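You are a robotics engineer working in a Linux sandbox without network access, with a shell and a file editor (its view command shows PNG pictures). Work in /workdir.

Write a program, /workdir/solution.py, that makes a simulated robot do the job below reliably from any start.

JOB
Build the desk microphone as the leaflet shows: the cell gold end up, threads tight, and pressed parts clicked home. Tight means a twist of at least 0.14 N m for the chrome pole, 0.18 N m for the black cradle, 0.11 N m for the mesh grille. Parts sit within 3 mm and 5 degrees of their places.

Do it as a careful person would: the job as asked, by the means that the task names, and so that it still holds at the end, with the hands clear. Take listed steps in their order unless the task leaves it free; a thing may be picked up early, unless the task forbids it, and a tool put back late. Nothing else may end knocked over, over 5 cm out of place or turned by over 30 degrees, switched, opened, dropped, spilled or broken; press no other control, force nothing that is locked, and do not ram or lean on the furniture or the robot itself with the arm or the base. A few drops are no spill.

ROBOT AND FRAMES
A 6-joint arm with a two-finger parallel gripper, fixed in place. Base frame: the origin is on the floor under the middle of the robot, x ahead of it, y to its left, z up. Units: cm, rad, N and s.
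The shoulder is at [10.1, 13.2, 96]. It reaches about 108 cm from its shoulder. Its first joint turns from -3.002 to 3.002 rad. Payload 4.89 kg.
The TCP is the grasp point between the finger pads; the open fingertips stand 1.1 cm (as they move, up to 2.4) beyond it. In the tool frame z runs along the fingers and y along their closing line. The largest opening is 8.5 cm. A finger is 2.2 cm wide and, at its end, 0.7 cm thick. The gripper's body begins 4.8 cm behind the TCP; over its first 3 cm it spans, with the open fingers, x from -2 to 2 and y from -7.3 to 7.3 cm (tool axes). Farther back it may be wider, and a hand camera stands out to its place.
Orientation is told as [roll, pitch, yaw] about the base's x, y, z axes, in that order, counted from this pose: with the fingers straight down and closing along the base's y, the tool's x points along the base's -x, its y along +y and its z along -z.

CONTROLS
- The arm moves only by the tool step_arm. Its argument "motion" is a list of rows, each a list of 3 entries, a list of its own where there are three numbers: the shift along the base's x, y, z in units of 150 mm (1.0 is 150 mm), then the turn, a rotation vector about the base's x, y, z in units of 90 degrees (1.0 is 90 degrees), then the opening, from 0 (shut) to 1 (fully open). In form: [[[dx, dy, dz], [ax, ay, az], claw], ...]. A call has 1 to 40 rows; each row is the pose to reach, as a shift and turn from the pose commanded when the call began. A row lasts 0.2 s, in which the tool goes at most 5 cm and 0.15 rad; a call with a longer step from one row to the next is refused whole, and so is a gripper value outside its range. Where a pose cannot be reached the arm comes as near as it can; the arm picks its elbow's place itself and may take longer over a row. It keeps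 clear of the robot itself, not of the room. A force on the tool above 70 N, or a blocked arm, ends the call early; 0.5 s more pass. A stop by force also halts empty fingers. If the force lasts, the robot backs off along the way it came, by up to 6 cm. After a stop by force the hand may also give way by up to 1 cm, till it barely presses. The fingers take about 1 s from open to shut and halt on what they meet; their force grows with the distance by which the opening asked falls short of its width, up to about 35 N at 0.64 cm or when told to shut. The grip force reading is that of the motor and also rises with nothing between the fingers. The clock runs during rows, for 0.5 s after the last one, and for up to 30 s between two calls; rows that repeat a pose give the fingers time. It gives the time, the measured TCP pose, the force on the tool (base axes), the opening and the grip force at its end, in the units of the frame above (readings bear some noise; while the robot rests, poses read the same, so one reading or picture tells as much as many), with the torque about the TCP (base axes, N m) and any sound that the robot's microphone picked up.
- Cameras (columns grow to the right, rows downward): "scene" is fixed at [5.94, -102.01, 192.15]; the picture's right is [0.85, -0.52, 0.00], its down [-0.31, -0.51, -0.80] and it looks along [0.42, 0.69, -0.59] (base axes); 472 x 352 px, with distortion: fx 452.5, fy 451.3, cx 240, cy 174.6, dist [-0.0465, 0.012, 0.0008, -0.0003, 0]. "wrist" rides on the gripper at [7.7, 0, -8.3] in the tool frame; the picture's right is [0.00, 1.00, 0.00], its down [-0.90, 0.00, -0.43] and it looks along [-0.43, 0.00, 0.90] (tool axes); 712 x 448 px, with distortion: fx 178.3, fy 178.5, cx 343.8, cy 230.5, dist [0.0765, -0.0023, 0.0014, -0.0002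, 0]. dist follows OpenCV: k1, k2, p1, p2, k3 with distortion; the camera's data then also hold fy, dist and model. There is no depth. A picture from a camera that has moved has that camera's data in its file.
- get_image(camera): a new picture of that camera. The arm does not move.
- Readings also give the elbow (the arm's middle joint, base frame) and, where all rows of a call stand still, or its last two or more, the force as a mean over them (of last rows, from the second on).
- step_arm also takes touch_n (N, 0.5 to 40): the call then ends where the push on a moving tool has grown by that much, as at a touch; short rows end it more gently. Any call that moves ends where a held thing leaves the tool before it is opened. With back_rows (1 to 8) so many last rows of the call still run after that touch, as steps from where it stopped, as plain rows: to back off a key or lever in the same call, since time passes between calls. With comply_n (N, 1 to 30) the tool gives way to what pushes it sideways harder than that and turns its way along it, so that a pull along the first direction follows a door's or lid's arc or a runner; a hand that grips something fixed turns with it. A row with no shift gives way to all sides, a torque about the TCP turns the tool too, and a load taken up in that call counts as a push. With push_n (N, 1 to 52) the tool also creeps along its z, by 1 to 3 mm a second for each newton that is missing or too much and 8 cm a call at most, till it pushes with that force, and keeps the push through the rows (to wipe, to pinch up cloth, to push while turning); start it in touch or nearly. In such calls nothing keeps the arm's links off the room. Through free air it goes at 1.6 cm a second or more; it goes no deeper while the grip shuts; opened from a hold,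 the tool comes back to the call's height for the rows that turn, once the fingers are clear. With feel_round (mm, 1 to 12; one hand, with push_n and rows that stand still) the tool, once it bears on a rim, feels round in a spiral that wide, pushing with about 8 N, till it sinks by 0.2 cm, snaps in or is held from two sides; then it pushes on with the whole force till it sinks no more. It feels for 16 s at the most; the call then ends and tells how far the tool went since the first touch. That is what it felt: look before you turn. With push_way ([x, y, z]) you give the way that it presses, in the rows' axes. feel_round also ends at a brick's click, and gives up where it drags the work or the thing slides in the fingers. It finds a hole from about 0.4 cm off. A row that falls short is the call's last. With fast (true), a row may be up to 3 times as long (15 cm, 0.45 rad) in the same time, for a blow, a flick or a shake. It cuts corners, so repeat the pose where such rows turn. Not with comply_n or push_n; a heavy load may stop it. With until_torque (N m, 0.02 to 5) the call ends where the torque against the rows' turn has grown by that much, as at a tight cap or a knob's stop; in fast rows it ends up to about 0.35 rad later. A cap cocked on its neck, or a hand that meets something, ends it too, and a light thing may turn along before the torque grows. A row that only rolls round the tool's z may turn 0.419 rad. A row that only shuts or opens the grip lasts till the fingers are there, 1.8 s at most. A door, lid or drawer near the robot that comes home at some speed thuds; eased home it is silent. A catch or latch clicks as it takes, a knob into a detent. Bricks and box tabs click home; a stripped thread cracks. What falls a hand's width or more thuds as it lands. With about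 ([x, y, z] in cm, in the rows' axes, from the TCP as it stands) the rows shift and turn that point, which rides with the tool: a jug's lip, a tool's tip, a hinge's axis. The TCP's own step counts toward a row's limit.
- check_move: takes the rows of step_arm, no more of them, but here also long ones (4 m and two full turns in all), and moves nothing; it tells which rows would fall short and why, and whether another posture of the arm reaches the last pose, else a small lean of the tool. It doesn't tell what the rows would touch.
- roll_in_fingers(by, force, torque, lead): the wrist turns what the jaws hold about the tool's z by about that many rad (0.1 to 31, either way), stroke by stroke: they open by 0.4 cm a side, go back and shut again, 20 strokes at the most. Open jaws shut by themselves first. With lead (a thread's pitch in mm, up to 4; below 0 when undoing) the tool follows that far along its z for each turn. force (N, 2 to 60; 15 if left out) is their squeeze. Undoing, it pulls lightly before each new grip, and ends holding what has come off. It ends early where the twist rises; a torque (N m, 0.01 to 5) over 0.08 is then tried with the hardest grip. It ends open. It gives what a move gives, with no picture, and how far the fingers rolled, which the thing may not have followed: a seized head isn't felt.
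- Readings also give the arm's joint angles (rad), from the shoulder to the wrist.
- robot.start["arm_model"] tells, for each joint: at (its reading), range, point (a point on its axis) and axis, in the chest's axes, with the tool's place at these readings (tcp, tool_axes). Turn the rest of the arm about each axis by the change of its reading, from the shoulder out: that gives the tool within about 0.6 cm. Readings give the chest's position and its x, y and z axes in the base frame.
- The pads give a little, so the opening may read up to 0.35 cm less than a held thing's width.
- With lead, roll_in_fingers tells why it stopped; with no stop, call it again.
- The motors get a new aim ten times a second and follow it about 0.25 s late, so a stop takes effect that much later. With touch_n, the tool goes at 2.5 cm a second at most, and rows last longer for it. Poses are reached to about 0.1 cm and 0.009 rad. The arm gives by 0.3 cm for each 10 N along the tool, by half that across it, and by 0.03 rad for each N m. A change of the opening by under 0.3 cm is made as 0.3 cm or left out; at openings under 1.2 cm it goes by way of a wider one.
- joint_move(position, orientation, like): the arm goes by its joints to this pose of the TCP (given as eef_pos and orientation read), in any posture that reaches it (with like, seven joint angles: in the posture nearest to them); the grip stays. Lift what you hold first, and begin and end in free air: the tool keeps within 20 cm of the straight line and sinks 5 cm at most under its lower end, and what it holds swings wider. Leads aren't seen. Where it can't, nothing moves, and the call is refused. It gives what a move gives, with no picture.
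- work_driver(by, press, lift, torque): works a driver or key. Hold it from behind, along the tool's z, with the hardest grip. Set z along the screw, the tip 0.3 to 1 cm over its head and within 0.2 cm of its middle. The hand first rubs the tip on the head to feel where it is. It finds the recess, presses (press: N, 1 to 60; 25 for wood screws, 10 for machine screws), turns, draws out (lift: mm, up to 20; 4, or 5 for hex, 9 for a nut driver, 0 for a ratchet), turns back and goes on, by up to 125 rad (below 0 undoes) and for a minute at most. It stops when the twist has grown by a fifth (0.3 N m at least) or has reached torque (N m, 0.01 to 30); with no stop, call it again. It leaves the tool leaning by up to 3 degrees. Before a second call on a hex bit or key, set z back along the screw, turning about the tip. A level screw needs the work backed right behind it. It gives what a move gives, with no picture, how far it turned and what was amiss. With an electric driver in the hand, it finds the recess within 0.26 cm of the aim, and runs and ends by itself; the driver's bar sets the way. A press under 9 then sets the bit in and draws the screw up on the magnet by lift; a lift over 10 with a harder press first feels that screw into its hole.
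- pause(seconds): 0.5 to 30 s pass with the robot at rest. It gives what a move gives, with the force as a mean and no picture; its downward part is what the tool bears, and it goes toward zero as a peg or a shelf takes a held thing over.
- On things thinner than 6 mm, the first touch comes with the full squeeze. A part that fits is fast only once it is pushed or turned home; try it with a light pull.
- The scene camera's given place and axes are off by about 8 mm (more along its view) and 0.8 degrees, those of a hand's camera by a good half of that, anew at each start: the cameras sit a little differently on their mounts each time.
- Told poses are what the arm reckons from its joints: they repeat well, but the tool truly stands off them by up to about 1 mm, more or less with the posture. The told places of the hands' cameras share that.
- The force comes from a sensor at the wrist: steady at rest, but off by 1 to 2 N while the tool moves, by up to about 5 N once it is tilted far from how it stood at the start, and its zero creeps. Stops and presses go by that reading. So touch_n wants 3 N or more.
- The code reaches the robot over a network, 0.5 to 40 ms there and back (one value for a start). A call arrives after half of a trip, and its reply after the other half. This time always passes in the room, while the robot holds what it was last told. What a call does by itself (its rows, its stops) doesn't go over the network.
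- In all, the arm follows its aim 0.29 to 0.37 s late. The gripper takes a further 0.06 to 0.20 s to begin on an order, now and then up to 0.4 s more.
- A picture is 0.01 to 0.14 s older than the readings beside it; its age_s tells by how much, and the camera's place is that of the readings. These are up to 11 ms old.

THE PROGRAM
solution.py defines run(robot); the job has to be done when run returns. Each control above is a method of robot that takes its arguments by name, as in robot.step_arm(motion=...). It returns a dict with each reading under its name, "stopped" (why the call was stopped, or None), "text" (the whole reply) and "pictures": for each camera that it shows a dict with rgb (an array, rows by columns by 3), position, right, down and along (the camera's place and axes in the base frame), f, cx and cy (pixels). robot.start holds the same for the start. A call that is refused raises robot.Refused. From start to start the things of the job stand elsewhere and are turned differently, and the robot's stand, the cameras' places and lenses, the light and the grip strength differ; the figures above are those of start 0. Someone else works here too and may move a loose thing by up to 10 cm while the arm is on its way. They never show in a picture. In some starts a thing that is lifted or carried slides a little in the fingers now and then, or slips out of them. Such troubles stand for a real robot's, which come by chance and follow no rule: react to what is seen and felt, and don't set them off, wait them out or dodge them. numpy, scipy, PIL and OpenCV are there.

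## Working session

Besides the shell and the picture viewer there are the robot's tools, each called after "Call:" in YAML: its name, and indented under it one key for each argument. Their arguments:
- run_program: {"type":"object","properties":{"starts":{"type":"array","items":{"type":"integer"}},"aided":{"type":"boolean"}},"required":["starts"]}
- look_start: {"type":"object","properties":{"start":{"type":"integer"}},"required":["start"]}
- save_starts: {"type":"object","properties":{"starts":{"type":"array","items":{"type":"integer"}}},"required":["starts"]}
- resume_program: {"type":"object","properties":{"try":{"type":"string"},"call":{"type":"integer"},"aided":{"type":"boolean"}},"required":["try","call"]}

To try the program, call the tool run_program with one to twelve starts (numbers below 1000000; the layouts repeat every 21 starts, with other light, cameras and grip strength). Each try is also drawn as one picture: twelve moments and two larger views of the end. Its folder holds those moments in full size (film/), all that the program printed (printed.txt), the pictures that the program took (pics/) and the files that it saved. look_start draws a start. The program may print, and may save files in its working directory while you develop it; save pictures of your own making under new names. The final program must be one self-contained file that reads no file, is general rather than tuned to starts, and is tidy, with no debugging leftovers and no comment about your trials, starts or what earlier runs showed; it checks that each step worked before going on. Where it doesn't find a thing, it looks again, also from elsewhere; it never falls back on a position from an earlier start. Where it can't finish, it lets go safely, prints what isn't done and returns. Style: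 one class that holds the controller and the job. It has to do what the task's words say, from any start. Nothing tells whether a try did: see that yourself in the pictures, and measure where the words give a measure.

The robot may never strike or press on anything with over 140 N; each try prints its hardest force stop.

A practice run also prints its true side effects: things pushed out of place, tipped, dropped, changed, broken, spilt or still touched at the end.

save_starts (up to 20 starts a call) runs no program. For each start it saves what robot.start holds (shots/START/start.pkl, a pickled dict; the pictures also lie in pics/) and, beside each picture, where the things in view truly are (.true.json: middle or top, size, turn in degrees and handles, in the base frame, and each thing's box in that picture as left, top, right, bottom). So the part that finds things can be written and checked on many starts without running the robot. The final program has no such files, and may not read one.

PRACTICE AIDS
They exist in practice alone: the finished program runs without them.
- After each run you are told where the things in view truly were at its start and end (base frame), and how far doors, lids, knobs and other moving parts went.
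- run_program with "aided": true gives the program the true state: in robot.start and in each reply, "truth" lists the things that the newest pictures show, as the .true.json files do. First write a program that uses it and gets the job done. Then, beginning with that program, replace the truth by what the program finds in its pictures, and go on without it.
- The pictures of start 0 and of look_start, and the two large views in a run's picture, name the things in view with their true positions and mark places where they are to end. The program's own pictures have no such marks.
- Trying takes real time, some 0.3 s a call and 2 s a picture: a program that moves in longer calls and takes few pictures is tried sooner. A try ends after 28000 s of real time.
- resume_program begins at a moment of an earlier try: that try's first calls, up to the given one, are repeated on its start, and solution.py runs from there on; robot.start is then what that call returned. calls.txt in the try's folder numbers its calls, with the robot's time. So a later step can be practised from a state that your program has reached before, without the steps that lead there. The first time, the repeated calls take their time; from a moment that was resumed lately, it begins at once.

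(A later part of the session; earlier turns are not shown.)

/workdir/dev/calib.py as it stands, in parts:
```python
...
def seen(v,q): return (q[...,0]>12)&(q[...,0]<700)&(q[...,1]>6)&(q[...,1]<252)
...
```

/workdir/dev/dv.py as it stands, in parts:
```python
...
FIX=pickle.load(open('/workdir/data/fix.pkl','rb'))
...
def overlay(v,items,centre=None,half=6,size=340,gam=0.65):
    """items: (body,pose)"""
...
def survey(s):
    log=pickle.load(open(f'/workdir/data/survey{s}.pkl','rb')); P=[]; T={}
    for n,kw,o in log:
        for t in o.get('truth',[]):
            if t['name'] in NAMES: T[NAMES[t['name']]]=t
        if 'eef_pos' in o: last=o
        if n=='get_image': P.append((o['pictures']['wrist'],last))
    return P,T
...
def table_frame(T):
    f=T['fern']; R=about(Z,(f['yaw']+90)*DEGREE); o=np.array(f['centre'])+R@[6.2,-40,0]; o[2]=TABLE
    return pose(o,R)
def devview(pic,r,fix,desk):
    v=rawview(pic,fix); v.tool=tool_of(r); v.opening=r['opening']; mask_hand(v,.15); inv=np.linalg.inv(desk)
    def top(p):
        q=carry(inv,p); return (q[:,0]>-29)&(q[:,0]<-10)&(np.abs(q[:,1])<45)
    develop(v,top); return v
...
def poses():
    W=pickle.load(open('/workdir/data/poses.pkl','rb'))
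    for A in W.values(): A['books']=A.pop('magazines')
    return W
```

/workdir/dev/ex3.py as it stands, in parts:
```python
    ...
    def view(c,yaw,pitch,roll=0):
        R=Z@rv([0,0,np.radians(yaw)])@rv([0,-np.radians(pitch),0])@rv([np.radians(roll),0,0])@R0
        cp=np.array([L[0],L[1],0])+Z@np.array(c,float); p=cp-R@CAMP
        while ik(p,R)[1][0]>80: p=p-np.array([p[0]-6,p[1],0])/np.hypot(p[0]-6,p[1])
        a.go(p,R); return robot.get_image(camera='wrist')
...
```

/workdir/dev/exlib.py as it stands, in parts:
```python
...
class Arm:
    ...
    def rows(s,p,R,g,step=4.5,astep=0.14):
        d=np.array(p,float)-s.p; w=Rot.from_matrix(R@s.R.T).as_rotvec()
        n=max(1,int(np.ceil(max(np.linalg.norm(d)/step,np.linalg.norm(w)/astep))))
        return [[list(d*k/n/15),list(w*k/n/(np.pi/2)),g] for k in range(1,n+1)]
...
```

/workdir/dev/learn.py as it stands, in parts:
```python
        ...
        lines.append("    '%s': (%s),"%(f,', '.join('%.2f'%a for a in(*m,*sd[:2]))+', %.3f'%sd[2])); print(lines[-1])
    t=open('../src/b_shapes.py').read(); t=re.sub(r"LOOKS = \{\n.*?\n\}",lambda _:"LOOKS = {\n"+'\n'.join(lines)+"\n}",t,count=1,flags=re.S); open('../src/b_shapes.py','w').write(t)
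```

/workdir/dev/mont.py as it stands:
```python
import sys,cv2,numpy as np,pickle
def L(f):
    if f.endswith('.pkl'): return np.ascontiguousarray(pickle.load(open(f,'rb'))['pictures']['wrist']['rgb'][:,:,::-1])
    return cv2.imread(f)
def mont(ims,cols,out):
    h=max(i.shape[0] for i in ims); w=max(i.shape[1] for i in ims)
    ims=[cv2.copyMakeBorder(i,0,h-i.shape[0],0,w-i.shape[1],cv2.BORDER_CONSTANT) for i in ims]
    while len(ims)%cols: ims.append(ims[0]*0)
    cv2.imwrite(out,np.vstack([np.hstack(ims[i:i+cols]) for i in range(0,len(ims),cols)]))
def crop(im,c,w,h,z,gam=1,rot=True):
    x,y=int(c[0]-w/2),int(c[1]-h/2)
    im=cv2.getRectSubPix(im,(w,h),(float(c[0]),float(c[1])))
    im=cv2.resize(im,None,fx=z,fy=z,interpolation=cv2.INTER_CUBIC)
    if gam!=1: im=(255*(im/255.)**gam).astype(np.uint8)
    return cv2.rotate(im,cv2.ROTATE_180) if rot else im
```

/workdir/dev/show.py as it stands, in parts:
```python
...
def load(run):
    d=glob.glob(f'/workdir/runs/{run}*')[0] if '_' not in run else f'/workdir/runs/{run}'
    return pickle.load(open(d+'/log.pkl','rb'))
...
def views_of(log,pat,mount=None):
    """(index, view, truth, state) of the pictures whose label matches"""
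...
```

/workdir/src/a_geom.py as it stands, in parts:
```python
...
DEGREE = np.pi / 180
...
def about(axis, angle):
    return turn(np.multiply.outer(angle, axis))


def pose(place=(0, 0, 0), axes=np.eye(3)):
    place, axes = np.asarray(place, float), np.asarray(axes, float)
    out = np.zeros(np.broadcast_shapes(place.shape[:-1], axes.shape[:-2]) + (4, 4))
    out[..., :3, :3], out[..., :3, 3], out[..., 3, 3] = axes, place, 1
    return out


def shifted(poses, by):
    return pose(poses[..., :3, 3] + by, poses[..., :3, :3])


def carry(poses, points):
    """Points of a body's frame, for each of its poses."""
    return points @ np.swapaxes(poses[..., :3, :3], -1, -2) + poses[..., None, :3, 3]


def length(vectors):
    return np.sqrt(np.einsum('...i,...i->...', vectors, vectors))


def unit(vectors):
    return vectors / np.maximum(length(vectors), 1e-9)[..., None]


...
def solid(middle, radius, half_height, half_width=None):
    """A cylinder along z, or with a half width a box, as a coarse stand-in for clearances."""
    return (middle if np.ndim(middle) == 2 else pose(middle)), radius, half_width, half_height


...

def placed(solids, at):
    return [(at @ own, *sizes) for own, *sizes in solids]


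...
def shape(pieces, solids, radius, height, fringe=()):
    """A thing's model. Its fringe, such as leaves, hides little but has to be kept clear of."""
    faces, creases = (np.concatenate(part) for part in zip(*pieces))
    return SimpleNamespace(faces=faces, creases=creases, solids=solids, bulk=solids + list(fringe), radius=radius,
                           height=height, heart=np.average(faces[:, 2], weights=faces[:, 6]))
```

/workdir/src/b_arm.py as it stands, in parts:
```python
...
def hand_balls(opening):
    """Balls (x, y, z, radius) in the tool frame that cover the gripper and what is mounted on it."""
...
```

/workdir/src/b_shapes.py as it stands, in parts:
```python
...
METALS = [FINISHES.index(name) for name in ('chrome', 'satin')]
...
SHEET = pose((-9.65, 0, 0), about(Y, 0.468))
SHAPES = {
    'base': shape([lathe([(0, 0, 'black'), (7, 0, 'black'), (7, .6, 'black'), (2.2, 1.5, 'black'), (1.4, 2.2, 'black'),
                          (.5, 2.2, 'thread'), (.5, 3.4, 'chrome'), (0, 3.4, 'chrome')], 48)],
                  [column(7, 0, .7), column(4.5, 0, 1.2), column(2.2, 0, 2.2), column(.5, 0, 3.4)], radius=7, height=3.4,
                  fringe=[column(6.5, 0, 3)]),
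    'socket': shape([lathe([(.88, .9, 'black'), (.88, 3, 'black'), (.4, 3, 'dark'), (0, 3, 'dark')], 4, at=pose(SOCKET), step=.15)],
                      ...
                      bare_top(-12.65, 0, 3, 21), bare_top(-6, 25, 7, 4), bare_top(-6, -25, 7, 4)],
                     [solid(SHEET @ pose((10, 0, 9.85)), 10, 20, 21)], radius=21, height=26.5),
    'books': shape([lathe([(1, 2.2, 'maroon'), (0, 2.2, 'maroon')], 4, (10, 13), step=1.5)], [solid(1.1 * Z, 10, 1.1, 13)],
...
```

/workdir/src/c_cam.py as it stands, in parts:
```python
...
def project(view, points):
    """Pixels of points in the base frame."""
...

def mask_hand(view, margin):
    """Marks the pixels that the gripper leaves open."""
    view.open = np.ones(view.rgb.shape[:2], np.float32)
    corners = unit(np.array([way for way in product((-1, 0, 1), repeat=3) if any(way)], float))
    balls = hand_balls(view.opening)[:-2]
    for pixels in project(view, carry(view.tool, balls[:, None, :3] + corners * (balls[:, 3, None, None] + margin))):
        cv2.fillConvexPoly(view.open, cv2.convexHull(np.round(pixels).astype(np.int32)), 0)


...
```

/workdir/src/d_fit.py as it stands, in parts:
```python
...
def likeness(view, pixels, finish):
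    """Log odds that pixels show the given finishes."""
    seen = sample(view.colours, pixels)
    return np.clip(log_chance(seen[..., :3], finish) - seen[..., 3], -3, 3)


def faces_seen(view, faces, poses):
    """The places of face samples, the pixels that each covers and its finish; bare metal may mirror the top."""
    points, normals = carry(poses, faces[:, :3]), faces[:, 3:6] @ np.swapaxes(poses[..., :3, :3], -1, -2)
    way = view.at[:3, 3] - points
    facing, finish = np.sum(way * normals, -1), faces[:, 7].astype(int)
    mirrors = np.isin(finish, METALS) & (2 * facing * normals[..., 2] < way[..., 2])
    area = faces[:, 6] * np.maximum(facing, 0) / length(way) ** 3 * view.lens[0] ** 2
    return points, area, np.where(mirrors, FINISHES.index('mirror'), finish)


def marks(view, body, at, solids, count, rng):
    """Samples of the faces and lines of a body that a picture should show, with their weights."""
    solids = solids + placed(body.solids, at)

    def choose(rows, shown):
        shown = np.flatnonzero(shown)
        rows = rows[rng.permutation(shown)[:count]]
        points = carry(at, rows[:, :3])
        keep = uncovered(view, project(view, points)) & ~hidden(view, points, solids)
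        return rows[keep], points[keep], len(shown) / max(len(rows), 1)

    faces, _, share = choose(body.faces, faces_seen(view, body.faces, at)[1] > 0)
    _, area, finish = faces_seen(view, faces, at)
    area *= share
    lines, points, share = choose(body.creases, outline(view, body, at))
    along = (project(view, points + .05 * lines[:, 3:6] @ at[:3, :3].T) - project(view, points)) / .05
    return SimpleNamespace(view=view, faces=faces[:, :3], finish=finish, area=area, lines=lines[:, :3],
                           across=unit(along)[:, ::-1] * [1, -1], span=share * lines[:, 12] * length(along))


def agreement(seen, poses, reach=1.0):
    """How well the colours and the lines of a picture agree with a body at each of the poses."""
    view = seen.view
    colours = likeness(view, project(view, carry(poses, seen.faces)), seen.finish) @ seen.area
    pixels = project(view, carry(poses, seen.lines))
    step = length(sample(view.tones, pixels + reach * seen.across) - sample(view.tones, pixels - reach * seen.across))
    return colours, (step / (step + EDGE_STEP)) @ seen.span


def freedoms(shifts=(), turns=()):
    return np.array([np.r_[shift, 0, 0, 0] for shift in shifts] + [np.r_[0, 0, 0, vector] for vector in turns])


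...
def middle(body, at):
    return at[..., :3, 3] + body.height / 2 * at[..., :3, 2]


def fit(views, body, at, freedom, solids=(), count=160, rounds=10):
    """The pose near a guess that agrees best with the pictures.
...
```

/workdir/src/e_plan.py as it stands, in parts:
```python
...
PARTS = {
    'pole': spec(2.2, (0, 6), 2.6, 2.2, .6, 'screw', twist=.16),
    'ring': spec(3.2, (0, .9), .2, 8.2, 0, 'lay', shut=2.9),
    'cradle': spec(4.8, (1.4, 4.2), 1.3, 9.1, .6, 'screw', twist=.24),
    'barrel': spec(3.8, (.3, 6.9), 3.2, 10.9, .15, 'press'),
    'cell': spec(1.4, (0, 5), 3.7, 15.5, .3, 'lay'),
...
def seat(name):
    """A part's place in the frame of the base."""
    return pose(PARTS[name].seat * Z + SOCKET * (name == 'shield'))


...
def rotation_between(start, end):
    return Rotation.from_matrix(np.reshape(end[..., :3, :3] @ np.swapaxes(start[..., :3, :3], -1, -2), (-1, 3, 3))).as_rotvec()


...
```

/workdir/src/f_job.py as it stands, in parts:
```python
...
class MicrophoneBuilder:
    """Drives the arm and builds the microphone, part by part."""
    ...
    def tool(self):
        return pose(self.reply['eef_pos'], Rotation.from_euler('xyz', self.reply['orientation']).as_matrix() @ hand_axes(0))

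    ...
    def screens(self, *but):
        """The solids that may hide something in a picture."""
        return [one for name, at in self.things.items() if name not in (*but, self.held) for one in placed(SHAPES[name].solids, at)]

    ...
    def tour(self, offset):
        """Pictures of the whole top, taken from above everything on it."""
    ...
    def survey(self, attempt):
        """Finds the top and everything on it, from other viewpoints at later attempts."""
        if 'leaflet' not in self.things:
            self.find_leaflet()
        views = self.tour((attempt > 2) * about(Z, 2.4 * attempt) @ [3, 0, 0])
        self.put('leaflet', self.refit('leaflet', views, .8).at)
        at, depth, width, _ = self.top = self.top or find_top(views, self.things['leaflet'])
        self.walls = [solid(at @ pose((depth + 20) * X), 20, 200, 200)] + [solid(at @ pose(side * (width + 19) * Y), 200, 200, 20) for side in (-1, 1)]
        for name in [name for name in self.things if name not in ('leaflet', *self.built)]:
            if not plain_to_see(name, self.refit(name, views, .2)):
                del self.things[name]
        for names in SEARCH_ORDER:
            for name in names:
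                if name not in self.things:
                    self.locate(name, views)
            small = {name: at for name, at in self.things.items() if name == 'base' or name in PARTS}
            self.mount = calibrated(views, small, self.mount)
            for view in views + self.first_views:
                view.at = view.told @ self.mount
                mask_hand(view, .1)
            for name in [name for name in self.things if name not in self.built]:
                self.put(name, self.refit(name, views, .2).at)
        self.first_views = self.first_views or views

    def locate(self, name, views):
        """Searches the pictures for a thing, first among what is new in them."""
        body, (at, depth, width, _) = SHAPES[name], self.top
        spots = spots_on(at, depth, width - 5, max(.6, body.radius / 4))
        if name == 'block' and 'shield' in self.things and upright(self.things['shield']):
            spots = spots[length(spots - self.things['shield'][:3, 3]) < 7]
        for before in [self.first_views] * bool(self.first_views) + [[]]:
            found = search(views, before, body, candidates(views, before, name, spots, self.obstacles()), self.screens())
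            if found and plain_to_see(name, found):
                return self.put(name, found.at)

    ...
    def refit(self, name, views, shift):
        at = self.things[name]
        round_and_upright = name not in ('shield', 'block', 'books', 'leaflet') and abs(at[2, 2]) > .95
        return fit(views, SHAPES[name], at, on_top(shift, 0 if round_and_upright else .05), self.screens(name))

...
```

View /workdir/pics/a.png

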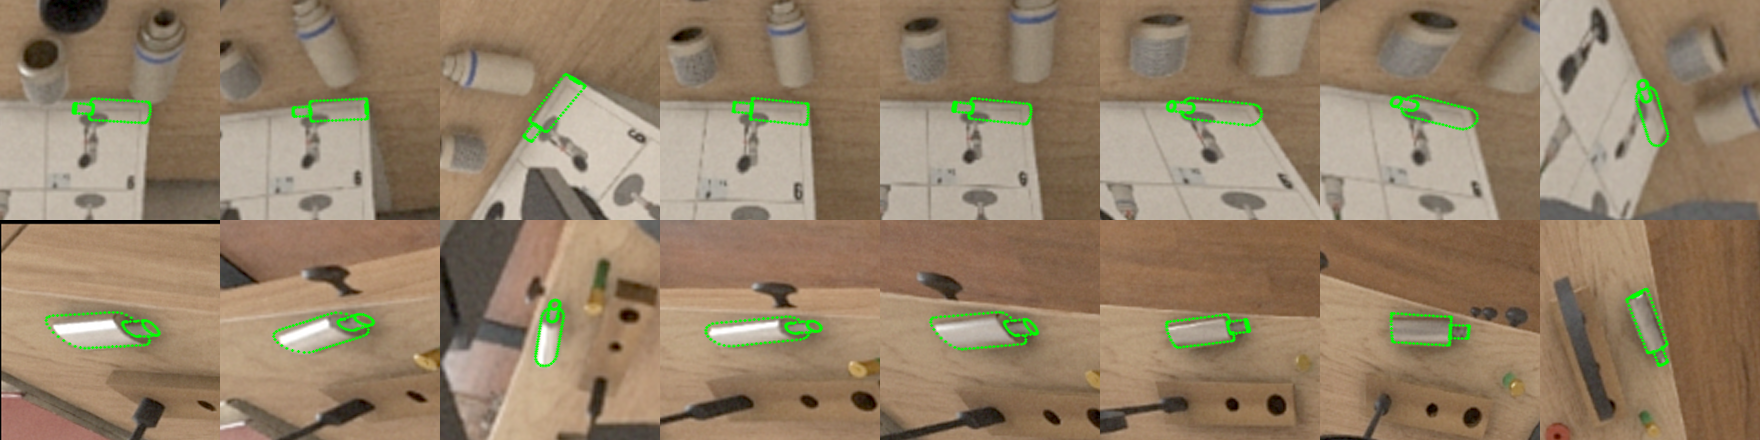

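```bash
cd /workdir/dev; python show.py 025_start8 "assemble.*(fit|setback)" | cut -c1-220 | head -20; python show.py 025_start8 "confirm|sight" | cut -c1-220 | head -20;  cat > t23.py <<'E'
from show import *
ims=[]
for run in ('025_start8','025_start4'):
    log=load(run)
    V=views_of(log,'take/look|examine')[:9]
    for v in V:
        at=v.st['things']['pole']
        if 'pole' in v.st['built'] or 'pole' in v.label and 'examine' in v.label: at=v.st['things']['base']@seat('pole')
        ims.append(overlay(v,[(SHAPES['ring'],shifted(at,[0,0,-100]))],centre=middle(SHAPES['pole'],at),half=7,size=200))
cv2.imwrite('/workdir/pics/a.png',np.vstack([np.hstack(ims[:9]),np.hstack(ims[9:])]))
E
python t23.py
```

```text
26 (pole)/fetch/take/confirm/refit FIT pole moved [0.  0.2 0. ] 0.8deg err [-1.1  0.   0. ] tilt 90 col 1.46 lin 0.45 area 1293
32 (pole)/fetch/take/sight_held FIT pole moved [ 5.   2.4 -2.2] 0.7deg err [ 4.9  2.4 -2.2] tilt 90 col 1.23 lin 0.43 area 1459
36 (pole)/fetch/set_down/sight_held FIT pole moved [  2.5  -9.1 -17.4] 1.2deg err [  2.6  -9.4 -16.9] tilt 1 col 1.51 lin 0.41 area 1374
43 (pole)/fetch/take/confirm/refit FIT pole moved [ 3.8 -1.6  0. ] 0.0deg err [ 3.5 -1.4  0.5] tilt 0 col 0.11 lin 0.38 area 873
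43 (pole)/fetch/take/confirm SETBACK ('the pole is not where it was',)
67 (pole)/fetch/take/confirm/refit FIT pole moved [ 4.4 -2.7  0. ] 0.0deg err [ 4.  -2.4  0.5] tilt 0 col 0.07 lin 0.38 area 878
67 (pole)/fetch/take/confirm SETBACK ('the pole is not where it was',)
91 (pole)/fetch/take/confirm/refit FIT pole moved [ 3.6 -1.6  0. ] 0.0deg err [ 3.5 -1.3  0.5] tilt 0 col 0.09 lin 0.39 area 870
91 (pole)/fetch/take/confirm SETBACK ('the pole is not where it was',)
115 (pole)/fetch/take/confirm/refit FIT pole moved [ 4.3 -2.2  0. ] 0.0deg err [ 3.7 -2.1  0.5] tilt 0 col 0.14 lin 0.37 area 883
115 (pole)/fetch/take/confirm SETBACK ('the pole is not where it was',)
139 (pole)/fetch/take/confirm/refit FIT pole moved [ 4.6 -3.2  0. ] 0.0deg err [ 4.1 -2.4  0.5] tilt 0 col 0.12 lin 0.36 area 878
139 (pole)/fetch/take/confirm SETBACK ('the pole is not where it was',)
```

View /workdir/pics/a.png

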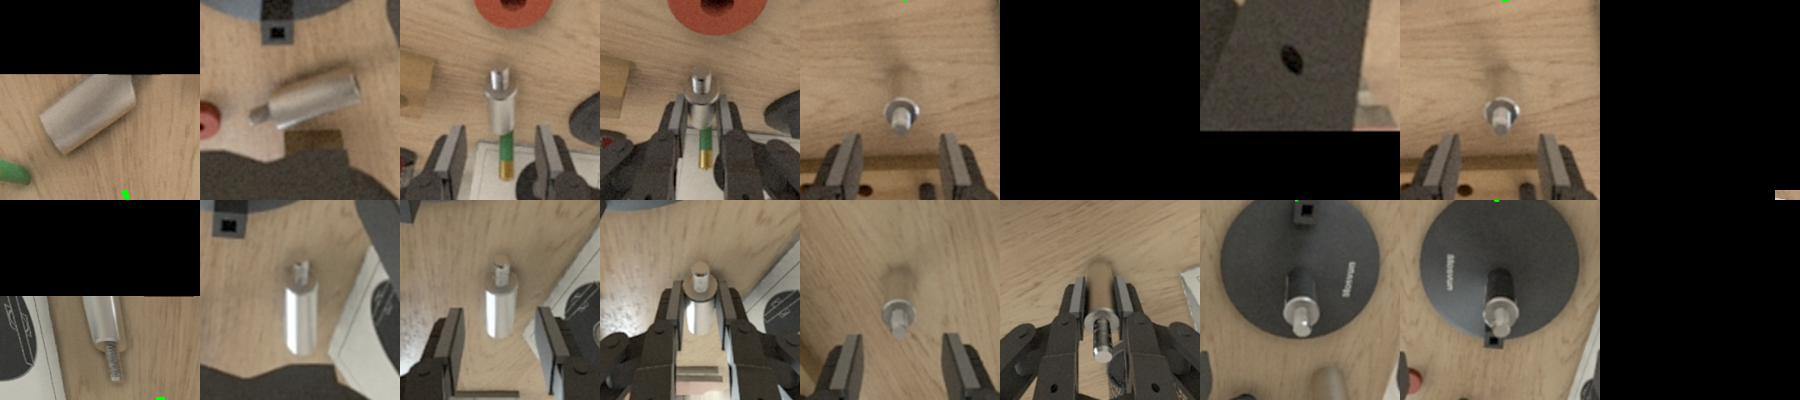

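```bash
cd /workdir/dev; python - <<'E'
from dv import *
import json
for s in range(21):
    P,T=survey(s)
    print(s,len(P),'shield',T['shield']['yaw'],T['shield']['tilt'],'block',T['block']['yaw'],' '.join('%s:%d'%(n[:4],T[n]['tilt']) for n in PARTS if n in T and n!='shield'),[n for n in PARTS if n in T and abs(T[n]['foot_top_z'][0]-80)>.15])
E
python show.py 025_start4 "screw.*roll|press" | grep -v "^.*roll [0-9]*  t" | cut -c1-200
```

```text
0 9 shield 1.0 0 block -89.0 pole:90 ring:0 crad:0 barr:90 cell:0 caps:0 gril:90 ['shield']
1 9 shield 0.0 0 block -90.0 pole:90 ring:0 crad:0 barr:90 cell:0 caps:0 gril:90 ['shield']
2 9 shield 0.0 0 block -90.0 pole:90 ring:0 crad:0 barr:90 cell:0 caps:0 gril:90 ['shield']
3 9 shield 1.0 0 block -89.0 pole:90 ring:0 crad:0 barr:90 cell:0 caps:0 gril:90 ['shield']
4 9 shield -1.0 0 block -91.0 pole:90 ring:0 crad:0 barr:0 cell:0 caps:0 gril:90 ['shield']
5 9 shield 1.0 0 block -89.0 pole:90 ring:0 crad:0 barr:90 cell:0 caps:0 gril:90 ['shield']
6 9 shield 4.0 0 block -86.0 pole:90 ring:0 crad:0 barr:90 cell:0 caps:0 gril:90 ['shield']
7 9 shield -7.0 0 block -97.0 pole:90 ring:0 crad:0 barr:90 cell:0 caps:0 gril:0 ['shield']
8 9 shield -5.0 0 block -95.0 pole:90 ring:0 crad:0 barr:90 cell:0 caps:0 gril:90 ['shield']
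9 9 shield -4.0 0 block -94.0 pole:90 ring:0 crad:0 barr:90 cell:0 caps:0 gril:90 ['shield']
10 9 shield -2.0 0 block -92.0 pole:90 ring:0 crad:0 barr:90 cell:0 caps:0 gril:90 ['shield']
11 9 shield -1.0 0 block -91.0 pole:90 ring:0 crad:0 barr:90 cell:0 caps:0 gril:90 ['shield']
12 9 shield 0.0 0 block -90.0 pole:90 ring:0 crad:0 barr:90 cell:0 caps:0 gril:90 ['shield']
13 9 shield -17.0 0 block -107.0 pole:90 ring:0 crad:0 barr:90 cell:0 caps:0 gril:0 ['shield']
14 9 shield -7.0 0 block -97.0 pole:90 ring:0 crad:0 barr:90 cell:0 caps:0 gril:90 ['pole', 'shield']
15 9 shield 6.0 0 block -84.0 pole:90 ring:0 crad:0 barr:90 cell:0 caps:0 gril:90 ['shield']
16 9 shield -4.0 0 block -94.0 pole:90 ring:0 crad:0 barr:0 cell:0 caps:0 gril:0 ['shield']
17 9 shield 61.0 0 block -29.0 pole:90 ring:0 crad:0 barr:90 cell:0 caps:0 gril:90 ['shield']
18 9 shield 0.0 0 block -90.0 pole:90 ring:0 crad:0 barr:90 cell:0 caps:0 gril:0 ['shield']
19 9 shield 9.0 0 block -81.0 pole:90 ring:0 crad:0 barr:90 cell:0 caps:0 gril:90 ['shield']
20 9 shield 1.0 0 block -89.0 pole:90 ring:0 crad:0 barr:90 cell:0 caps:0 gril:90 ['shield']
59 (pole)/screw/roll 29 push_n=6 until_torque=0.16 t156 [84.65 16.66 87.84] q6 -0.93 F [-3.3, -2.4, 3.6] Tz 0.02 w 2.2 
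60 (pole)/screw/roll 29 push_n=6 until_torque=0.16 t162 [84.66 16.74 87.78] q6 0.93 F [-4.5, 0.0, 5.0] Tz 0.02 w 2.2 
61 (pole)/screw/roll 29 push_n=6 until_torque=0.16 t169 [84.76 16.7  87.74] q6 2.80 F [-1.5, -0.8, 4.5] Tz 0.0 w 2.2 
70 (pole)/screw/roll 29 push_n=6 until_torque=0.16 t189 [84.67 16.64 87.68] q6 -0.93 F [-2.6, -1.8, 6.4] Tz 0.01 w 2.2 
71 (pole)/screw/roll 29 push_n=6 until_torque=0.16 t196 [84.67 16.73 87.64] q6 0.93 F [-3.0, 0.1, 4.4] Tz 0.02 w 2.2 
72 (pole)/screw/roll 29 push_n=6 until_torque=0.16 t202 [84.79 16.71 87.54] q6 2.80 F [0.5, 0.9, 5.0] Tz 0.01 w 2.2 
79 (pole)/screw/roll 29 push_n=6 until_torque=0.16 t220 [84.71 16.67 87.5 ] q6 -0.91 F [-2.8, -2.0, 6.3] Tz -0.01 w 2.17 
80 (pole)/screw/roll 29 push_n=6 until_torque=0.16 t226 [84.69 16.73 87.44] q6 0.98 F [-3.5, 0.3, 6.1] Tz 0.02 w 2.17 
81 (pole)/screw/roll 28 push_n=6 until_torque=0.16 t232 [84.76 16.69 87.4 ] q6 2.79 F [-1.4, -0.6, 5.6] Tz 0.02 w 2.17 
90 (pole)/screw/roll 29 push_n=6 until_torque=0.16 t253 [84.7  16.66 87.42] q6 -0.93 F [-2.1, 0.9, 6.6] Tz 0.0 w 2.17 
91 (pole)/screw/roll 29 push_n=6 until_torque=0.16 t259 [84.71 16.71 87.36] q6 0.93 F [-3.6, -0.1, 5.4] Tz -0.01 w 2.17 
92 (pole)/screw/roll 29 push_n=6 until_torque=0.16 t266 [84.75 16.69 87.33] q6 2.80 F [1.0, 1.4, 7.4] Tz 0.01 w 2.17 
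101 (pole)/screw/roll 29 push_n=6 until_torque=0.16 t286 [84.73 16.68 87.27] q6 -0.91 F [1.2, 1.9, 5.3] Tz 0.0 w 2.2 
102 (pole)/screw/roll 29 push_n=6 until_torque=0.16 t289 [84.72 16.67 87.26] q6 -0.29 F [0.4, 0.3, 1.5] Tz -0.19 w 2.2 row 10: the torque grew by the amount asked
160 (cradle)/screw/roll 29 push_n=6 until_torque=0.24 t420 [84.76 16.76 92.53] q6 -0.91 F [2.4, 1.1, 6.0] Tz 0.04 w 4.77 
161 (cradle)/screw/roll 29 push_n=6 until_torque=0.24 t426 [84.8  16.56 92.49] q6 0.97 F [2.4, -3.8, 5.6] Tz 0.02 w 4.77 
162 (cradle)/screw/roll 28 push_n=6 until_torque=0.24 t432 [84.58 16.63 92.46] q6 2.79 F [-2.3, -2.6, 4.3] Tz 0.05 w 4.77 
171 (cradle)/screw/roll 29 push_n=6 until_torque=0.24 t453 [84.71 16.7  92.38] q6 -0.94 F [0.2, -0.9, 5.8] Tz 0.02 w 4.77 
172 (cradle)/screw/roll 29 push_n=6 until_torque=0.24 t460 [84.7  16.65 92.35] q6 0.93 F [2.1, -2.6, 5.8] Tz 0.02 w 4.77 
173 (cradle)/screw/roll 29 push_n=6 until_torque=0.24 t466 [84.67 16.67 92.3 ] q6 2.79 F [-3.6, -3.1, 6.2] Tz 0.04 w 4.77 
182 (cradle)/screw/roll 29 push_n=6 until_torque=0.24 t487 [84.71 16.68 92.28] q6 -0.93 F [1.0, -1.2, 6.5] Tz 0.03 w 4.77 
183 (cradle)/screw/roll 29 push_n=6 until_torque=0.24 t494 [84.71 16.68 92.25] q6 0.93 F [1.0, -3.0, 5.6] Tz 0.03 w 4.77 
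184 (cradle)/screw/roll 29 push_n=6 until_torque=0.24 t500 [84.68 16.67 92.2 ] q6 2.81 F [1.4, -1.5, 5.8] Tz 0.02 w 4.77 
193 (cradle)/screw/roll 29 push_n=6 until_torque=0.24 t522 [84.69 16.71 92.17] q6 -0.92 F [0.9, -2.3, 5.8] Tz 0.02 w 4.67 
194 (cradle)/screw/roll 29 push_n=6 until_torque=0.24 t528 [84.71 16.71 92.15] q6 0.97 F [0.9, -3.4, 5.1] Tz 0.04 w 4.67 
195 (cradle)/screw/roll 28 push_n=6 until_torque=0.24 t534 [84.71 16.72 92.11] q6 2.80 F [-1.2, -4.0, 5.2] Tz 0.01 w 4.67 
204 (cradle)/screw/roll 29 push_n=6 until_torque=0.24 t555 [84.7  16.71 92.05] q6 -0.91 F [2.9, 1.3, 5.5] Tz 0.02 w 4.77 
205 (cradle)/screw/roll 29 push_n=6 until_torque=0.24 t561 [84.74 16.66 92.02] q6 0.37 F [1.3, -0.8, 0.2] Tz -0.24 w 4.77 row 20: the torque grew by the amount asked
233 (barrel)/press 29 touch_n=27 t630 [84.72 16.68 96.39] q6 -0.21 F [-1.3, -0.8, 20.6] Tz 0.0 w 3.8 heard: snap
294 (capsule)/press 29 touch_n=27 t767 [ 84.69  16.62 101.63] q6 0.42 F [1.3, 1.6, 21.8] Tz 0.06 w 2.75 heard: snap
340 (grille)/screw/roll 29 push_n=6 until_torque=0.15 t881 [ 84.64  16.73 101.28] q6 -0.94 F [2.7, -3.4, 4.9] Tz 0.01 w 4.16 
341 (grille)/screw/roll 29 push_n=6 until_torque=0.15 t887 [ 84.67  16.68 101.24] q6 0.93 F [1.6, -3.5, 5.3] Tz 0.02 w 4.16 
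342 (grille)/screw/roll 29 push_n=6 until_torque=0.15 t894 [ 84.57  16.68 101.24] q6 2.80 F [1.2, -4.1, 5.0] Tz 0.02 w 4.16 
350 (grille)/screw/roll 29 push_n=6 until_torque=0.15 t914 [ 84.67  16.81 101.2 ] q6 -0.94 F [4.9, -0.2, 5.9] Tz 0.02 w 4.28 
351 (grille)/screw/roll 29 push_n=6 until_torque=0.15 t920 [ 84.7   16.62 101.17] q6 0.93 F [3.2, -4.3, 4.5] Tz 0.04 w 4.28 
352 (grille)/screw/roll 29 push_n=6 until_torque=0.15 t927 [ 84.52  16.68 101.13] q6 2.80 F [0.3, -3.5, 4.9] Tz 0.03 w 4.28 
361 (grille)/screw/roll 29 push_n=6 until_torque=0.15 t948 [ 84.6   16.75 101.18] q6 -0.91 F [4.1, -2.4, 5.5] Tz 0.02 w 4.28 
362 (grille)/screw/roll 29 push_n=6 until_torque=0.15 t954 [ 84.6   16.68 101.1 ] q6 0.98 F [2.5, -2.5, 5.1] Tz 0.03 w 4.28 
363 (grille)/screw/roll 28 push_n=6 until_torque=0.15 t960 [ 84.57  16.71 101.07] q6 2.79 F [-0.7, -2.9, 6.5] Tz 0.02 w 4.28 
370 (grille)/screw/roll 29 push_n=6 until_torque=0.15 t979 [ 84.63  16.76 101.06] q6 -0.94 F [1.7, 0.2, 0.2] Tz -0.15 w 4.16 row 28: the torque grew by the amount asked
```

```bash
cd /workdir; cp -r src /workdir/data/src_v25; python - <<'E'
import re
def sub(f,a,b,n=1):
    s=open(f).read(); assert s.count(a)>=1,(f,a); open(f,'w').write(s.replace(a,b))
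f='src/d_fit.py'
sub(f,'''    """The places of face samples, the pixels that each covers and its finish; bare metal may mirror the top."""''',
'''    """The places of face samples, the pixels that each covers and its finish. Chrome that mirrors the top can't be seen."""''')
sub(f,'''    area = faces[:, 6] * np.maximum(facing, 0) / length(way) ** 3 * view.lens[0] ** 2
    return points, area, np.where''','''    area = faces[:, 6] * np.maximum(facing, 0) / length(way) ** 3 * view.lens[0] ** 2 * ~(mirrors & (finish == METALS[0]))
    return points, area, np.where''')
sub(f,'''    return SimpleNamespace(view=view, faces=faces[:, :3], finish=finish, area=area, lines=lines[:, :3],
''','''    return SimpleNamespace(view=view, at=at, faces=faces[:, :3], finish=finish, area=area, lines=lines[:, :3],
''')
sub(f,'''    colours = likeness(view, project(view, carry(poses, seen.faces)), seen.finish) @ seen.area
''','''    points = carry(poses, seen.faces)
    nearness = length(carry(seen.at, seen.faces) - view.at[:3, 3]) / length(points - view.at[:3, 3])
    colours = likeness(view, project(view, points), seen.finish) * nearness ** 2 @ seen.area
''')
f='src/c_cam.py'
sub(f,'''def mask_hand(view, margin):
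    """Marks the pixels that the gripper leaves open."""
    view.open = np.ones(view.rgb.shape[:2], np.float32)
    corners = unit(np.array([way for way in product((-1, 0, 1), repeat=3) if any(way)], float))
    balls = hand_balls(view.opening)[:-2]
    for pixels in project(view, carry(view.tool, balls[:, None, :3] + corners * (balls[:, 3, None, None] + margin))):
        cv2.fillConvexPoly(view.open, cv2.convexHull(np.round(pixels).astype(np.int32)), 0)
''','''def cover(view, clouds):
    """Takes the outline of each cloud of points out of a picture's open pixels."""
    for points in clouds:
        points = points[(points - view.at[:3, 3]) @ view.at[:3, 2] > 1]
        if len(points):
            cv2.fillConvexPoly(view.open, cv2.convexHull(np.round(project(view, points)).astype(np.int32)), 0)


def mask_hand(view, margin):
    """Marks the pixels that the gripper leaves open."""
    view.open = np.ones(view.rgb.shape[:2], np.float32)
    corners = unit(np.array([way for way in product((-1, 0, 1), repeat=3) if any(way)], float))
    balls = hand_balls(view.opening)[:-2]
    cover(view, carry(view.tool, balls[:, None, :3] + corners * (balls[:, 3, None, None] + margin)))


def without(view, solids):
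    """A picture with the solids blanked out."""
    rest = SimpleNamespace(**{**vars(view), 'open': view.open.copy()})
    cover(rest, map(edge_points, solids))
    return rest
''')
f='src/a_geom.py'
sub(f,'''def placed(solids, at):''','''def edge_points(one):
    """Points round the foot and the top of a solid."""
    at, radius, half_width, half_height = one
    rim = about(Z, np.arange(32) * np.pi / 16) @ X
    rim = rim * radius if half_width is None else rim / abs(rim).max(1, keepdims=True) * [radius, half_width, 0]
    return carry(at, np.concatenate([rim + height * Z for height in np.linspace(-half_height, half_height, 5)]))


def placed(solids, at):''')
f='src/f_job.py'
sub(f,'''        views = self.tour((attempt > 2) * about(Z, 2.4 * attempt) @ [3, 0, 0])
''','''        self.take_stock(self.tour((attempt > 2) * about(Z, 2.4 * attempt) @ [3, 0, 0]))

    def take_stock(self, views):
''')
sub(f,'''        for before in [self.first_views] * bool(self.first_views) + [[]]:
            found''','''        views = [without(view, self.screens('block' if name == 'shield' else None, 'shield' if name == 'block' else None)) for view in views]
        for before in [self.first_views] * bool(self.first_views) + [[]]:
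            found''')
E
cat > dev/sv1.py <<'E'
"""offline survey test: sv1.py starts"""
from show import *
class R: start={}
W=poses()
def run_views(s):
    if isinstance(s,str):
        log=load(s); V=views_of(log,'tour',np.eye(4))[:8]; T={}
        for v in V: T.update(v.truth)
        leaf=[l[4]['things']['leaflet'] for l in log if l[4] and 'leaflet' in l[4].get('things',{})][0]
        return V,T,leaf
    P,T=survey(s); d=table_frame(T)
    return [devview(p,r,np.zeros(6),d) for p,r in P],T,shifted(W[s]['leaflet'],[.7,-.5,0])
for s in eval(sys.argv[1]):
    V,T,leaf=run_views(s); t0=time.time()
    b=MicrophoneBuilder(R); b.things['leaflet']=leaf; b.take_stock(V); o=[]
    for n in ['base','block',*PARTS]:
        if n not in b.things: o.append(n+' MISSING'); continue
        e=10*length((middle(SHAPES[n],b.things[n])-T[n]['centre'])[:2]); f=b.refit(n,V,.1)
        tilt=np.degrees(np.arccos(b.things[n][2,2]))
        o.append('%s %.1f%s'%(n[:4],e,' !!!' if e>2.5 or abs(tilt-T[n]['tilt'])>10 else '')+(' (%.2f %.2f)'%(f.colour,f.lines) if n in('pole',) else ''))
    print(s,' '.join(o),[n for n in('fern','books','pen pot') if n not in b.things],'%.0fs'%(time.time()-t0),flush=True)
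E
cd dev; export OMP_NUM_THREADS=1; (python sv1.py "['025_start5','025_start8',0,1,2,3,4,5,6,7,8,9]" > /tmp/a.txt 2>&1 &  python sv1.py "['025_start4',*range(10,21)]" > /tmp/b.txt 2>&1; wait; cat /tmp/a.txt /tmp/b.txt)
```

```text
/workdir/dev/sv1.py:19: RuntimeWarning: invalid value encountered in arccos
  tilt=np.degrees(np.arccos(b.things[n][2,2]))
025_start5 base 0.4 bloc 1.4 pole 0.6 (2.16 0.45) ring 0.9 crad 0.7 barr 1.7 cell 0.8 caps 0.3 gril 0.9 shie 0.5 [] 37s
025_start8 base 0.7 bloc 2.3 pole 1.3 (2.70 0.50) ring 0.9 crad 0.6 barr 1.3 cell 1.1 capsule MISSING gril 1.0 shie 296.1 !!! ['pen pot'] 33s
0 base 1.1 bloc 0.5 pole 1.2 (2.39 0.47) ring 1.1 crad 0.4 barr 1.2 cell 1.0 caps 0.5 gril 0.9 shie 0.8 [] 41s
1 base 0.7 bloc 1.9 pole 0.8 (2.66 0.45) ring 0.3 crad 1.0 barr 0.5 cell 1.0 caps 0.8 gril 1.3 shie 1.3 [] 40s
2 base 0.8 bloc 2.0 pole 1.5 (2.00 0.49) ring 1.1 crad 0.9 barr 0.8 cell 0.8 caps 1.3 grille MISSING shie 0.4 [] 40s
3 base 0.7 bloc 0.5 pole 1.0 (2.41 0.52) ring 1.0 crad 1.0 barr 0.6 cell 0.5 caps 0.8 gril 0.6 shie 0.3 [] 42s
4 base 1.3 bloc 2.0 pole 417.9 !!! (2.00 0.37) ring 1.4 crad 2.2 barr 1.2 cell 1.2 caps 352.5 !!! gril 2.0 shie 1.2 [] 39s
5 base 0.6 bloc 1.8 pole 0.8 (2.08 0.46) ring 0.7 crad 0.6 barr 1.3 cell 0.4 caps 0.6 gril 0.6 shie 0.1 [] 42s
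6 base 1.9 bloc 2.1 pole 1.2 (2.51 0.47) ring 2.4 crad 0.9 barr 1.2 cell 2.3 caps 2.4 gril 0.8 shie 2.2 [] 40s
7 base 1.9 bloc 0.7 pole 1.8 (2.47 0.47) ring 1.0 crad 1.4 barr 2.2 cell 1.3 caps 1.6 gril 1.3 shie 1.4 [] 40s
8 base 1.0 bloc 1.8 pole 1.2 (2.66 0.50) ring 0.7 crad 0.6 barr 1.0 cell 0.9 capsule MISSING gril 0.8 shie 275.6 !!! [] 40s
9 base 0.1 bloc 2.1 pole 1.7 (2.36 0.46) ring 0.8 crad 1.0 barr 0.4 cell 0.7 caps 0.1 gril 1.3 shie 0.5 [] 44s
025_start4 base 1.5 bloc 1.7 pole 389.0 !!! (1.94 0.38) ring 1.3 crad 2.5 !!! barr 1.3 cell 1.4 caps 352.1 !!! gril 1.8 shie 1.3 [] 36s
/workdir/dev/sv1.py:19: RuntimeWarning: invalid value encountered in arccos
  tilt=np.degrees(np.arccos(b.things[n][2,2]))
10 base 1.0 bloc 0.8 pole 0.9 (2.18 0.49) ring 0.7 crad 1.1 barr 1.1 cell 0.5 caps 0.8 gril 1.7 shie 0.3 [] 39s
11 base 0.7 bloc 3.1 !!! pole 1.0 (2.28 0.50) ring 1.9 crad 1.5 barr 2.3 cell 0.5 caps 1.1 gril 1.5 shie 1.3 [] 41s
12 base 0.8 bloc 2.3 pole 1.5 (2.53 0.44) ring 0.6 crad 0.5 barr 0.7 cell 0.3 caps 0.8 gril 1.6 shie 0.7 [] 40s
13 base 0.8 bloc 1.7 pole 1.1 (2.71 0.53) ring 0.7 crad 0.5 barr 0.7 cell 1.0 caps 1.7 gril 1.0 shie 0.7 [] 43s
14 base 1.1 bloc 1.3 pole 1.6 (1.44 0.49) ring 0.8 crad 0.7 barr 0.1 cell 0.9 caps 0.8 grille MISSING shie 0.7 [] 40s
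15 base 0.8 bloc 2.0 pole 0.7 (2.39 0.47) ring 0.6 crad 0.7 barr 1.1 cell 0.8 caps 0.7 gril 1.5 shie 0.7 [] 40s
16 base 1.0 bloc 2.7 !!! pole 1.7 (2.22 0.53) ring 1.3 crad 1.8 barr 1.8 cell 1.9 caps 1.3 gril 0.7 shie 2.0 [] 41s
17 base 0.6 bloc 0.8 pole 0.8 (2.29 0.45) ring 1.2 crad 0.8 barr 1.2 cell 0.8 caps 1.6 gril 1.3 shie 0.8 [] 40s
18 base 0.7 bloc 0.8 pole 0.6 (1.98 0.45) ring 0.8 crad 1.1 barr 0.9 cell 0.4 caps 0.5 gril 0.5 shie 1.0 [] 39s
19 base 0.8 bloc 1.2 pole 1.4 (2.39 0.58) ring 1.2 crad 1.1 barr 1.6 cell 1.5 caps 1.2 gril 0.9 shie 1.6 [] 43s
20 base 0.5 bloc 1.2 pole 0.7 (2.59 0.51) ring 0.7 crad 0.5 barr 1.1 cell 1.1 caps 0.7 gril 1.1 shie 0.7 [] 45s
```

```bash
cd /workdir/dev; export OMP_NUM_THREADS=1; cat > t24.py <<'E'
from show import *
W=poses(); rows=[]
for s in (4,8):
    P,T=survey(s); d=table_frame(T); V=[devview(p,r,FIX[s] if isinstance(FIX,dict) and s in FIX else np.zeros(6),d) for p,r in P][1:]
    sol=[one for n in ('leaflet','base','fern','books','cradle') for one in placed(SHAPES[n].solids,W[s][n])]
    ims=[]
    for v in V[::2]:
        m=without(v,sol).open; im=(v.rgb[:,:,::-1]*(.45+.55*m[...,None])).astype(np.uint8); ims.append(cv2.resize(im,(445,280)))
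    rows.append(np.hstack(ims))
cv2.imwrite('/workdir/pics/a.png',np.vstack(rows))
E
python t24.py
```

```text
(no output)
```

View /workdir/pics/a.png

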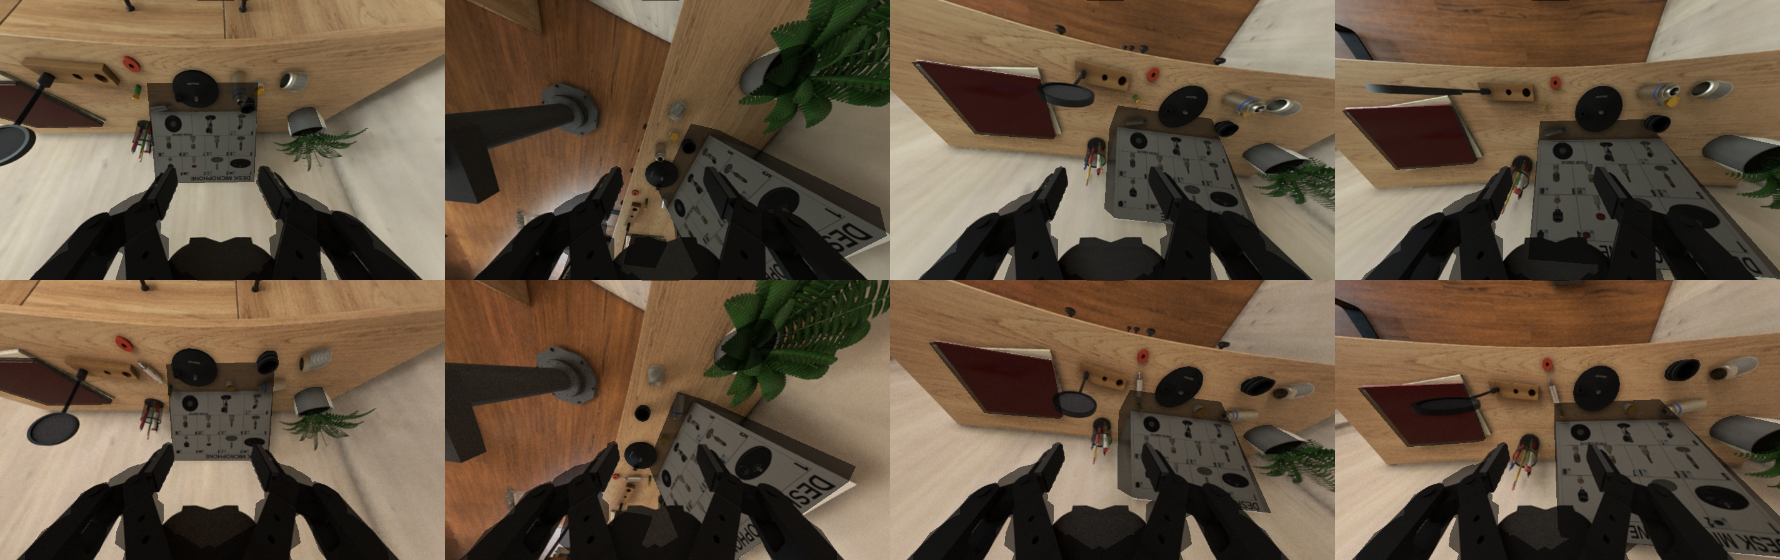

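```bash
cd /workdir; python - <<'E'
def sub(f,a,b,n=1):
    s=open(f).read(); assert s.count(a)>=1,(f,a); open(f,'w').write(s.replace(a,b))
sub('src/b_shapes.py','''[solid(SHEET @ pose((10, 0, 9.85)), 10, 20, 21)], radius=21, height=26.5),''','''[solid(SHEET @ pose((.5, 0, 14.85)), .5, 14.85, 21)], radius=21, height=26.5,
                     fringe=[solid(SHEET @ pose((10, 0, 9.85)), 10, 20, 21)]),''')
sub('dev/sv1.py',"np.arccos(b.things[n][2,2])","np.arccos(np.clip(b.things[n][2,2],-1,1))")
sub('dev/sv1.py',"""        o.append('%s %.1f%s'%(n[:4],e,' !!!' if e>2.5 or abs(tilt-T[n]['tilt'])>10 else '')+(' (%.2f %.2f)'%(f.colour,f.lines) if n in('pole',) else ''))""",
"""        if e>2.5 or abs(tilt-T[n]['tilt'])>10: o.append('%s %.1f tilt %.0f (%.2f %.2f) at %s'%(n,e,tilt,f.colour,f.lines,np.round(carry(np.linalg.inv(b.things['leaflet']),b.things[n][None,:3,3])[0])))""")
E
cd dev; export OMP_NUM_THREADS=1; (python sv1.py "['025_start5','025_start8',0,1,2,3,4,5,6,7,8,9]" > /tmp/a.txt 2>&1 &  python sv1.py "['025_start4',*range(10,21)]" > /tmp/b.txt 2>&1; wait; cat /tmp/a.txt /tmp/b.txt)
```

```text
025_start5  [] 35s
025_start8 shield 287.3 tilt 90 (0.58 0.40) at [  9. -16.   1.] ['pen pot'] 35s
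0  [] 41s
1  [] 43s
2  [] 41s
3  [] 40s
4 cradle 2.8 tilt 0 (2.57 0.45) at [-16.  15.   0.] [] 41s
5  [] 41s
6  [] 43s
7  [] 43s
8 shield 272.3 tilt 90 (0.50 0.40) at [  3. -13.   1.] ['pen pot'] 43s
9 block 2.8 tilt 0 (2.68 0.31) at [-20. -25.   0.] [] 43s
025_start4 cradle 2.8 tilt 0 (2.58 0.45) at [-16.  15.   0.] [] 35s
10  [] 40s
11 block 3.0 tilt 0 (2.19 0.33) at [-22. -27.   0.] [] 41s
12  [] 43s
13  [] 41s
14  [] 40s
15  [] 41s
16 block 3.0 tilt 0 (2.04 0.32) at [-25. -29.   0.] [] 40s
17  [] 42s
18  [] 43s
19  [] 44s
20  [] 42s
```

```bash
cd /workdir; python - <<'E'
def sub(f,a,b,n=1):
    s=open(f).read(); assert s.count(a)>=1,(f,a); open(f,'w').write(s.replace(a,b))
sub('src/f_job.py',"self.screens('block' if name == 'shield' else None, 'shield' if name == 'block' else None)","self.screens('block', 'books')")
E
cd dev; export OMP_NUM_THREADS=1; (python sv1.py "['025_start8',8,7]" > /tmp/a.txt 2>&1 &  python sv1.py "[13,17,19]" > /tmp/b.txt 2>&1; wait; cat /tmp/a.txt /tmp/b.txt)
cat > t25.py <<'E'
from show import *
for run in sys.argv[1:]:
    log=load(run)
    for v in views_of(log,'(take|offer|set_down)/look'):
        st=v.st
        if not st['held']: continue
        n=st['held']; b=SHAPES[n]; t=v.truth.get(n)
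        across, closing, along = v.tool[:3, :3].T
        g=v.tool@np.linalg.inv(st['hold'])
        f=fit([v],b,g,freedoms([.2 * across, .2 * along, .03 * closing], [.04 * closing]),count=400,rounds=12)
        R=v.tool[:3,:3]
        print(run,v.k,v.label[-22:],n,'true slide',np.round(10*(t['centre']-middle(b,g))@R,1),'tilt',t['tilt'],'fit',np.round(10*(middle(b,f.at)-middle(b,g))@R,1),'%.1fdeg'%(rotation_between(g,f.at)[0]@closing/DEGREE),'col %.2f lin %.2f'%(f.colour,f.lines))
E
python t25.py 025_start4 025_start8 024_start4 023_start4
```

```text
025_start8  [] 39s
8  [] 45s
7  [] 42s
13  [] 44s
17  [] 44s
19  [] 42s
025_start4 30 (pole)/fetch/take/look pole true slide [-2.4 -0.2  1.1] tilt 90 fit [ 6.2 -0.1 -7.3] 2.4deg col 2.23 lin 0.38
025_start4 34 e)/fetch/set_down/look pole true slide [-3.1 -0.5  0.4] tilt 1 fit [-4.3  0.2  1.1] -1.7deg col 1.94 lin 0.37
025_start4 52 (pole)/fetch/take/look pole true slide [ 0.4 -0.7 -0.5] tilt 0 fit [2.2 0.1 0.4] 3.9deg col 1.02 lin 0.46
025_start4 56 emble(pole)/offer/look pole true slide [ 0.6  0.9 -0.4] tilt 0 fit [-1.   0.5  1.1] -0.9deg col 0.76 lin 0.44
025_start4 123 (ring)/fetch/take/look ring true slide [ 0.2 -0.3 -0.5] tilt 0 fit [ 26.4   0.7 -32.3] 50.9deg col 3.47 lin 0.27
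025_start4 126 emble(ring)/offer/look ring true slide [ 0.2 -0.7 -0.6] tilt 0 fit [ 8.4  0.2 -8.6] 15.6deg col 3.03 lin 0.62
025_start4 152 radle)/fetch/take/look cradle true slide [-0.5  0.2 -0. ] tilt 1 fit [ 1.2 -0.5 -1.1] 0.7deg col 2.79 lin 0.44
025_start4 156 ble(cradle)/offer/look cradle true slide [ 2.1  0.9 -6.2] tilt 3 fit [  3.5   0.1 -10.5] -4.0deg col 2.58 lin 0.37
025_start4 227 arrel)/fetch/take/look barrel true slide [-0.  -0.9 -0. ] tilt 0 fit [-0.8  0.3  0.8] -1.2deg col 0.89 lin 0.42
025_start4 230 ble(barrel)/offer/look barrel true slide [-0.5 -0.2 -0.2] tilt 0 fit [0.2 0.6 0.6] 0.6deg col 1.17 lin 0.55
025_start4 255 (cell)/fetch/take/look cell true slide [ 0.9 -0.2  0. ] tilt 0 fit [ 13.5  -0.9 -27.5] -28.0deg col 3.57 lin 0.42
025_start4 258 emble(cell)/offer/look cell true slide [ 0.6 -0.3  0. ] tilt 0 fit [ 6.3 -0.2 -7.4] -4.3deg col 2.87 lin 0.67
025_start4 286 psule)/fetch/take/look capsule true slide [ 0.3 -1.   0. ] tilt 0 fit [ 4.7  0.  -5.4] -0.4deg col 1.96 lin 0.51
025_start4 289 le(capsule)/offer/look capsule true slide [-0.6 -0.6  0.6] tilt 0 fit [ 3.3  0.1 -3.1] 2.0deg col 2.57 lin 0.70
025_start4 311 rille)/fetch/take/look grille true slide [ 2.8 -0.4 -0.8] tilt 90 fit [ 4.6  0.1 -7.5] 7.2deg col 2.01 lin 0.48
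025_start4 315 e)/fetch/set_down/look grille true slide [ 1.7 -0.2 -2.3] tilt 0 fit [ 1.1 -0.6  0.8] -4.9deg col 1.89 lin 0.37
025_start4 333 rille)/fetch/take/look grille true slide [-0.  -0.2 -0.5] tilt 0 fit [ 9.4 -0.3 -7.4] -26.9deg col 2.00 lin 0.48
025_start4 337 ble(grille)/offer/look grille true slide [0.3 0.1 2.2] tilt 1 fit [ 9.5  3.8 -7.5] -38.4deg col 1.55 lin 0.18
025_start4 411 fetch_shield/take/look shield true slide [-0.2 -0.8 -0.5] tilt 0 fit [10.9 -0.  -3.4] -8.9deg col 1.58 lin 0.42
025_start4 414 ble(shield)/offer/look shield true slide [0.6 0.7 2.5] tilt 1 fit [ 3.7  0.3 -1.3] -0.2deg col 0.97 lin 0.46
025_start4 422 back_off/set_down/look shield true slide [ 0.5 -0.7  3.1] tilt 1 fit [12.5  0.3 -1.3] -7.5deg col 1.61 lin 0.48
025_start8 32 (pole)/fetch/take/look pole true slide [-0.1 -0.1  0.1] tilt 90 fit [-0.4  1.1 -4.7] 6.0deg col 2.02 lin 0.39
025_start8 36 e)/fetch/set_down/look pole true slide [-0.5 -0.1  0.1] tilt 1 fit [-0.9  1.8  0.6] 1.0deg col 1.94 lin 0.37
024_start4 30 (pole)/fetch/take/look pole true slide [-2.4  0.1  1.1] tilt 90 fit [  4.3  -0.4 -16.2] 12.9deg col 2.19 lin 0.37
023_start4 33 (pole)/fetch/take/look pole true slide [-1.8 -0.7  0.6] tilt 90 fit [ 11.4  -1.1 -20.9] 12.4deg col 2.79 lin 0.34
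```

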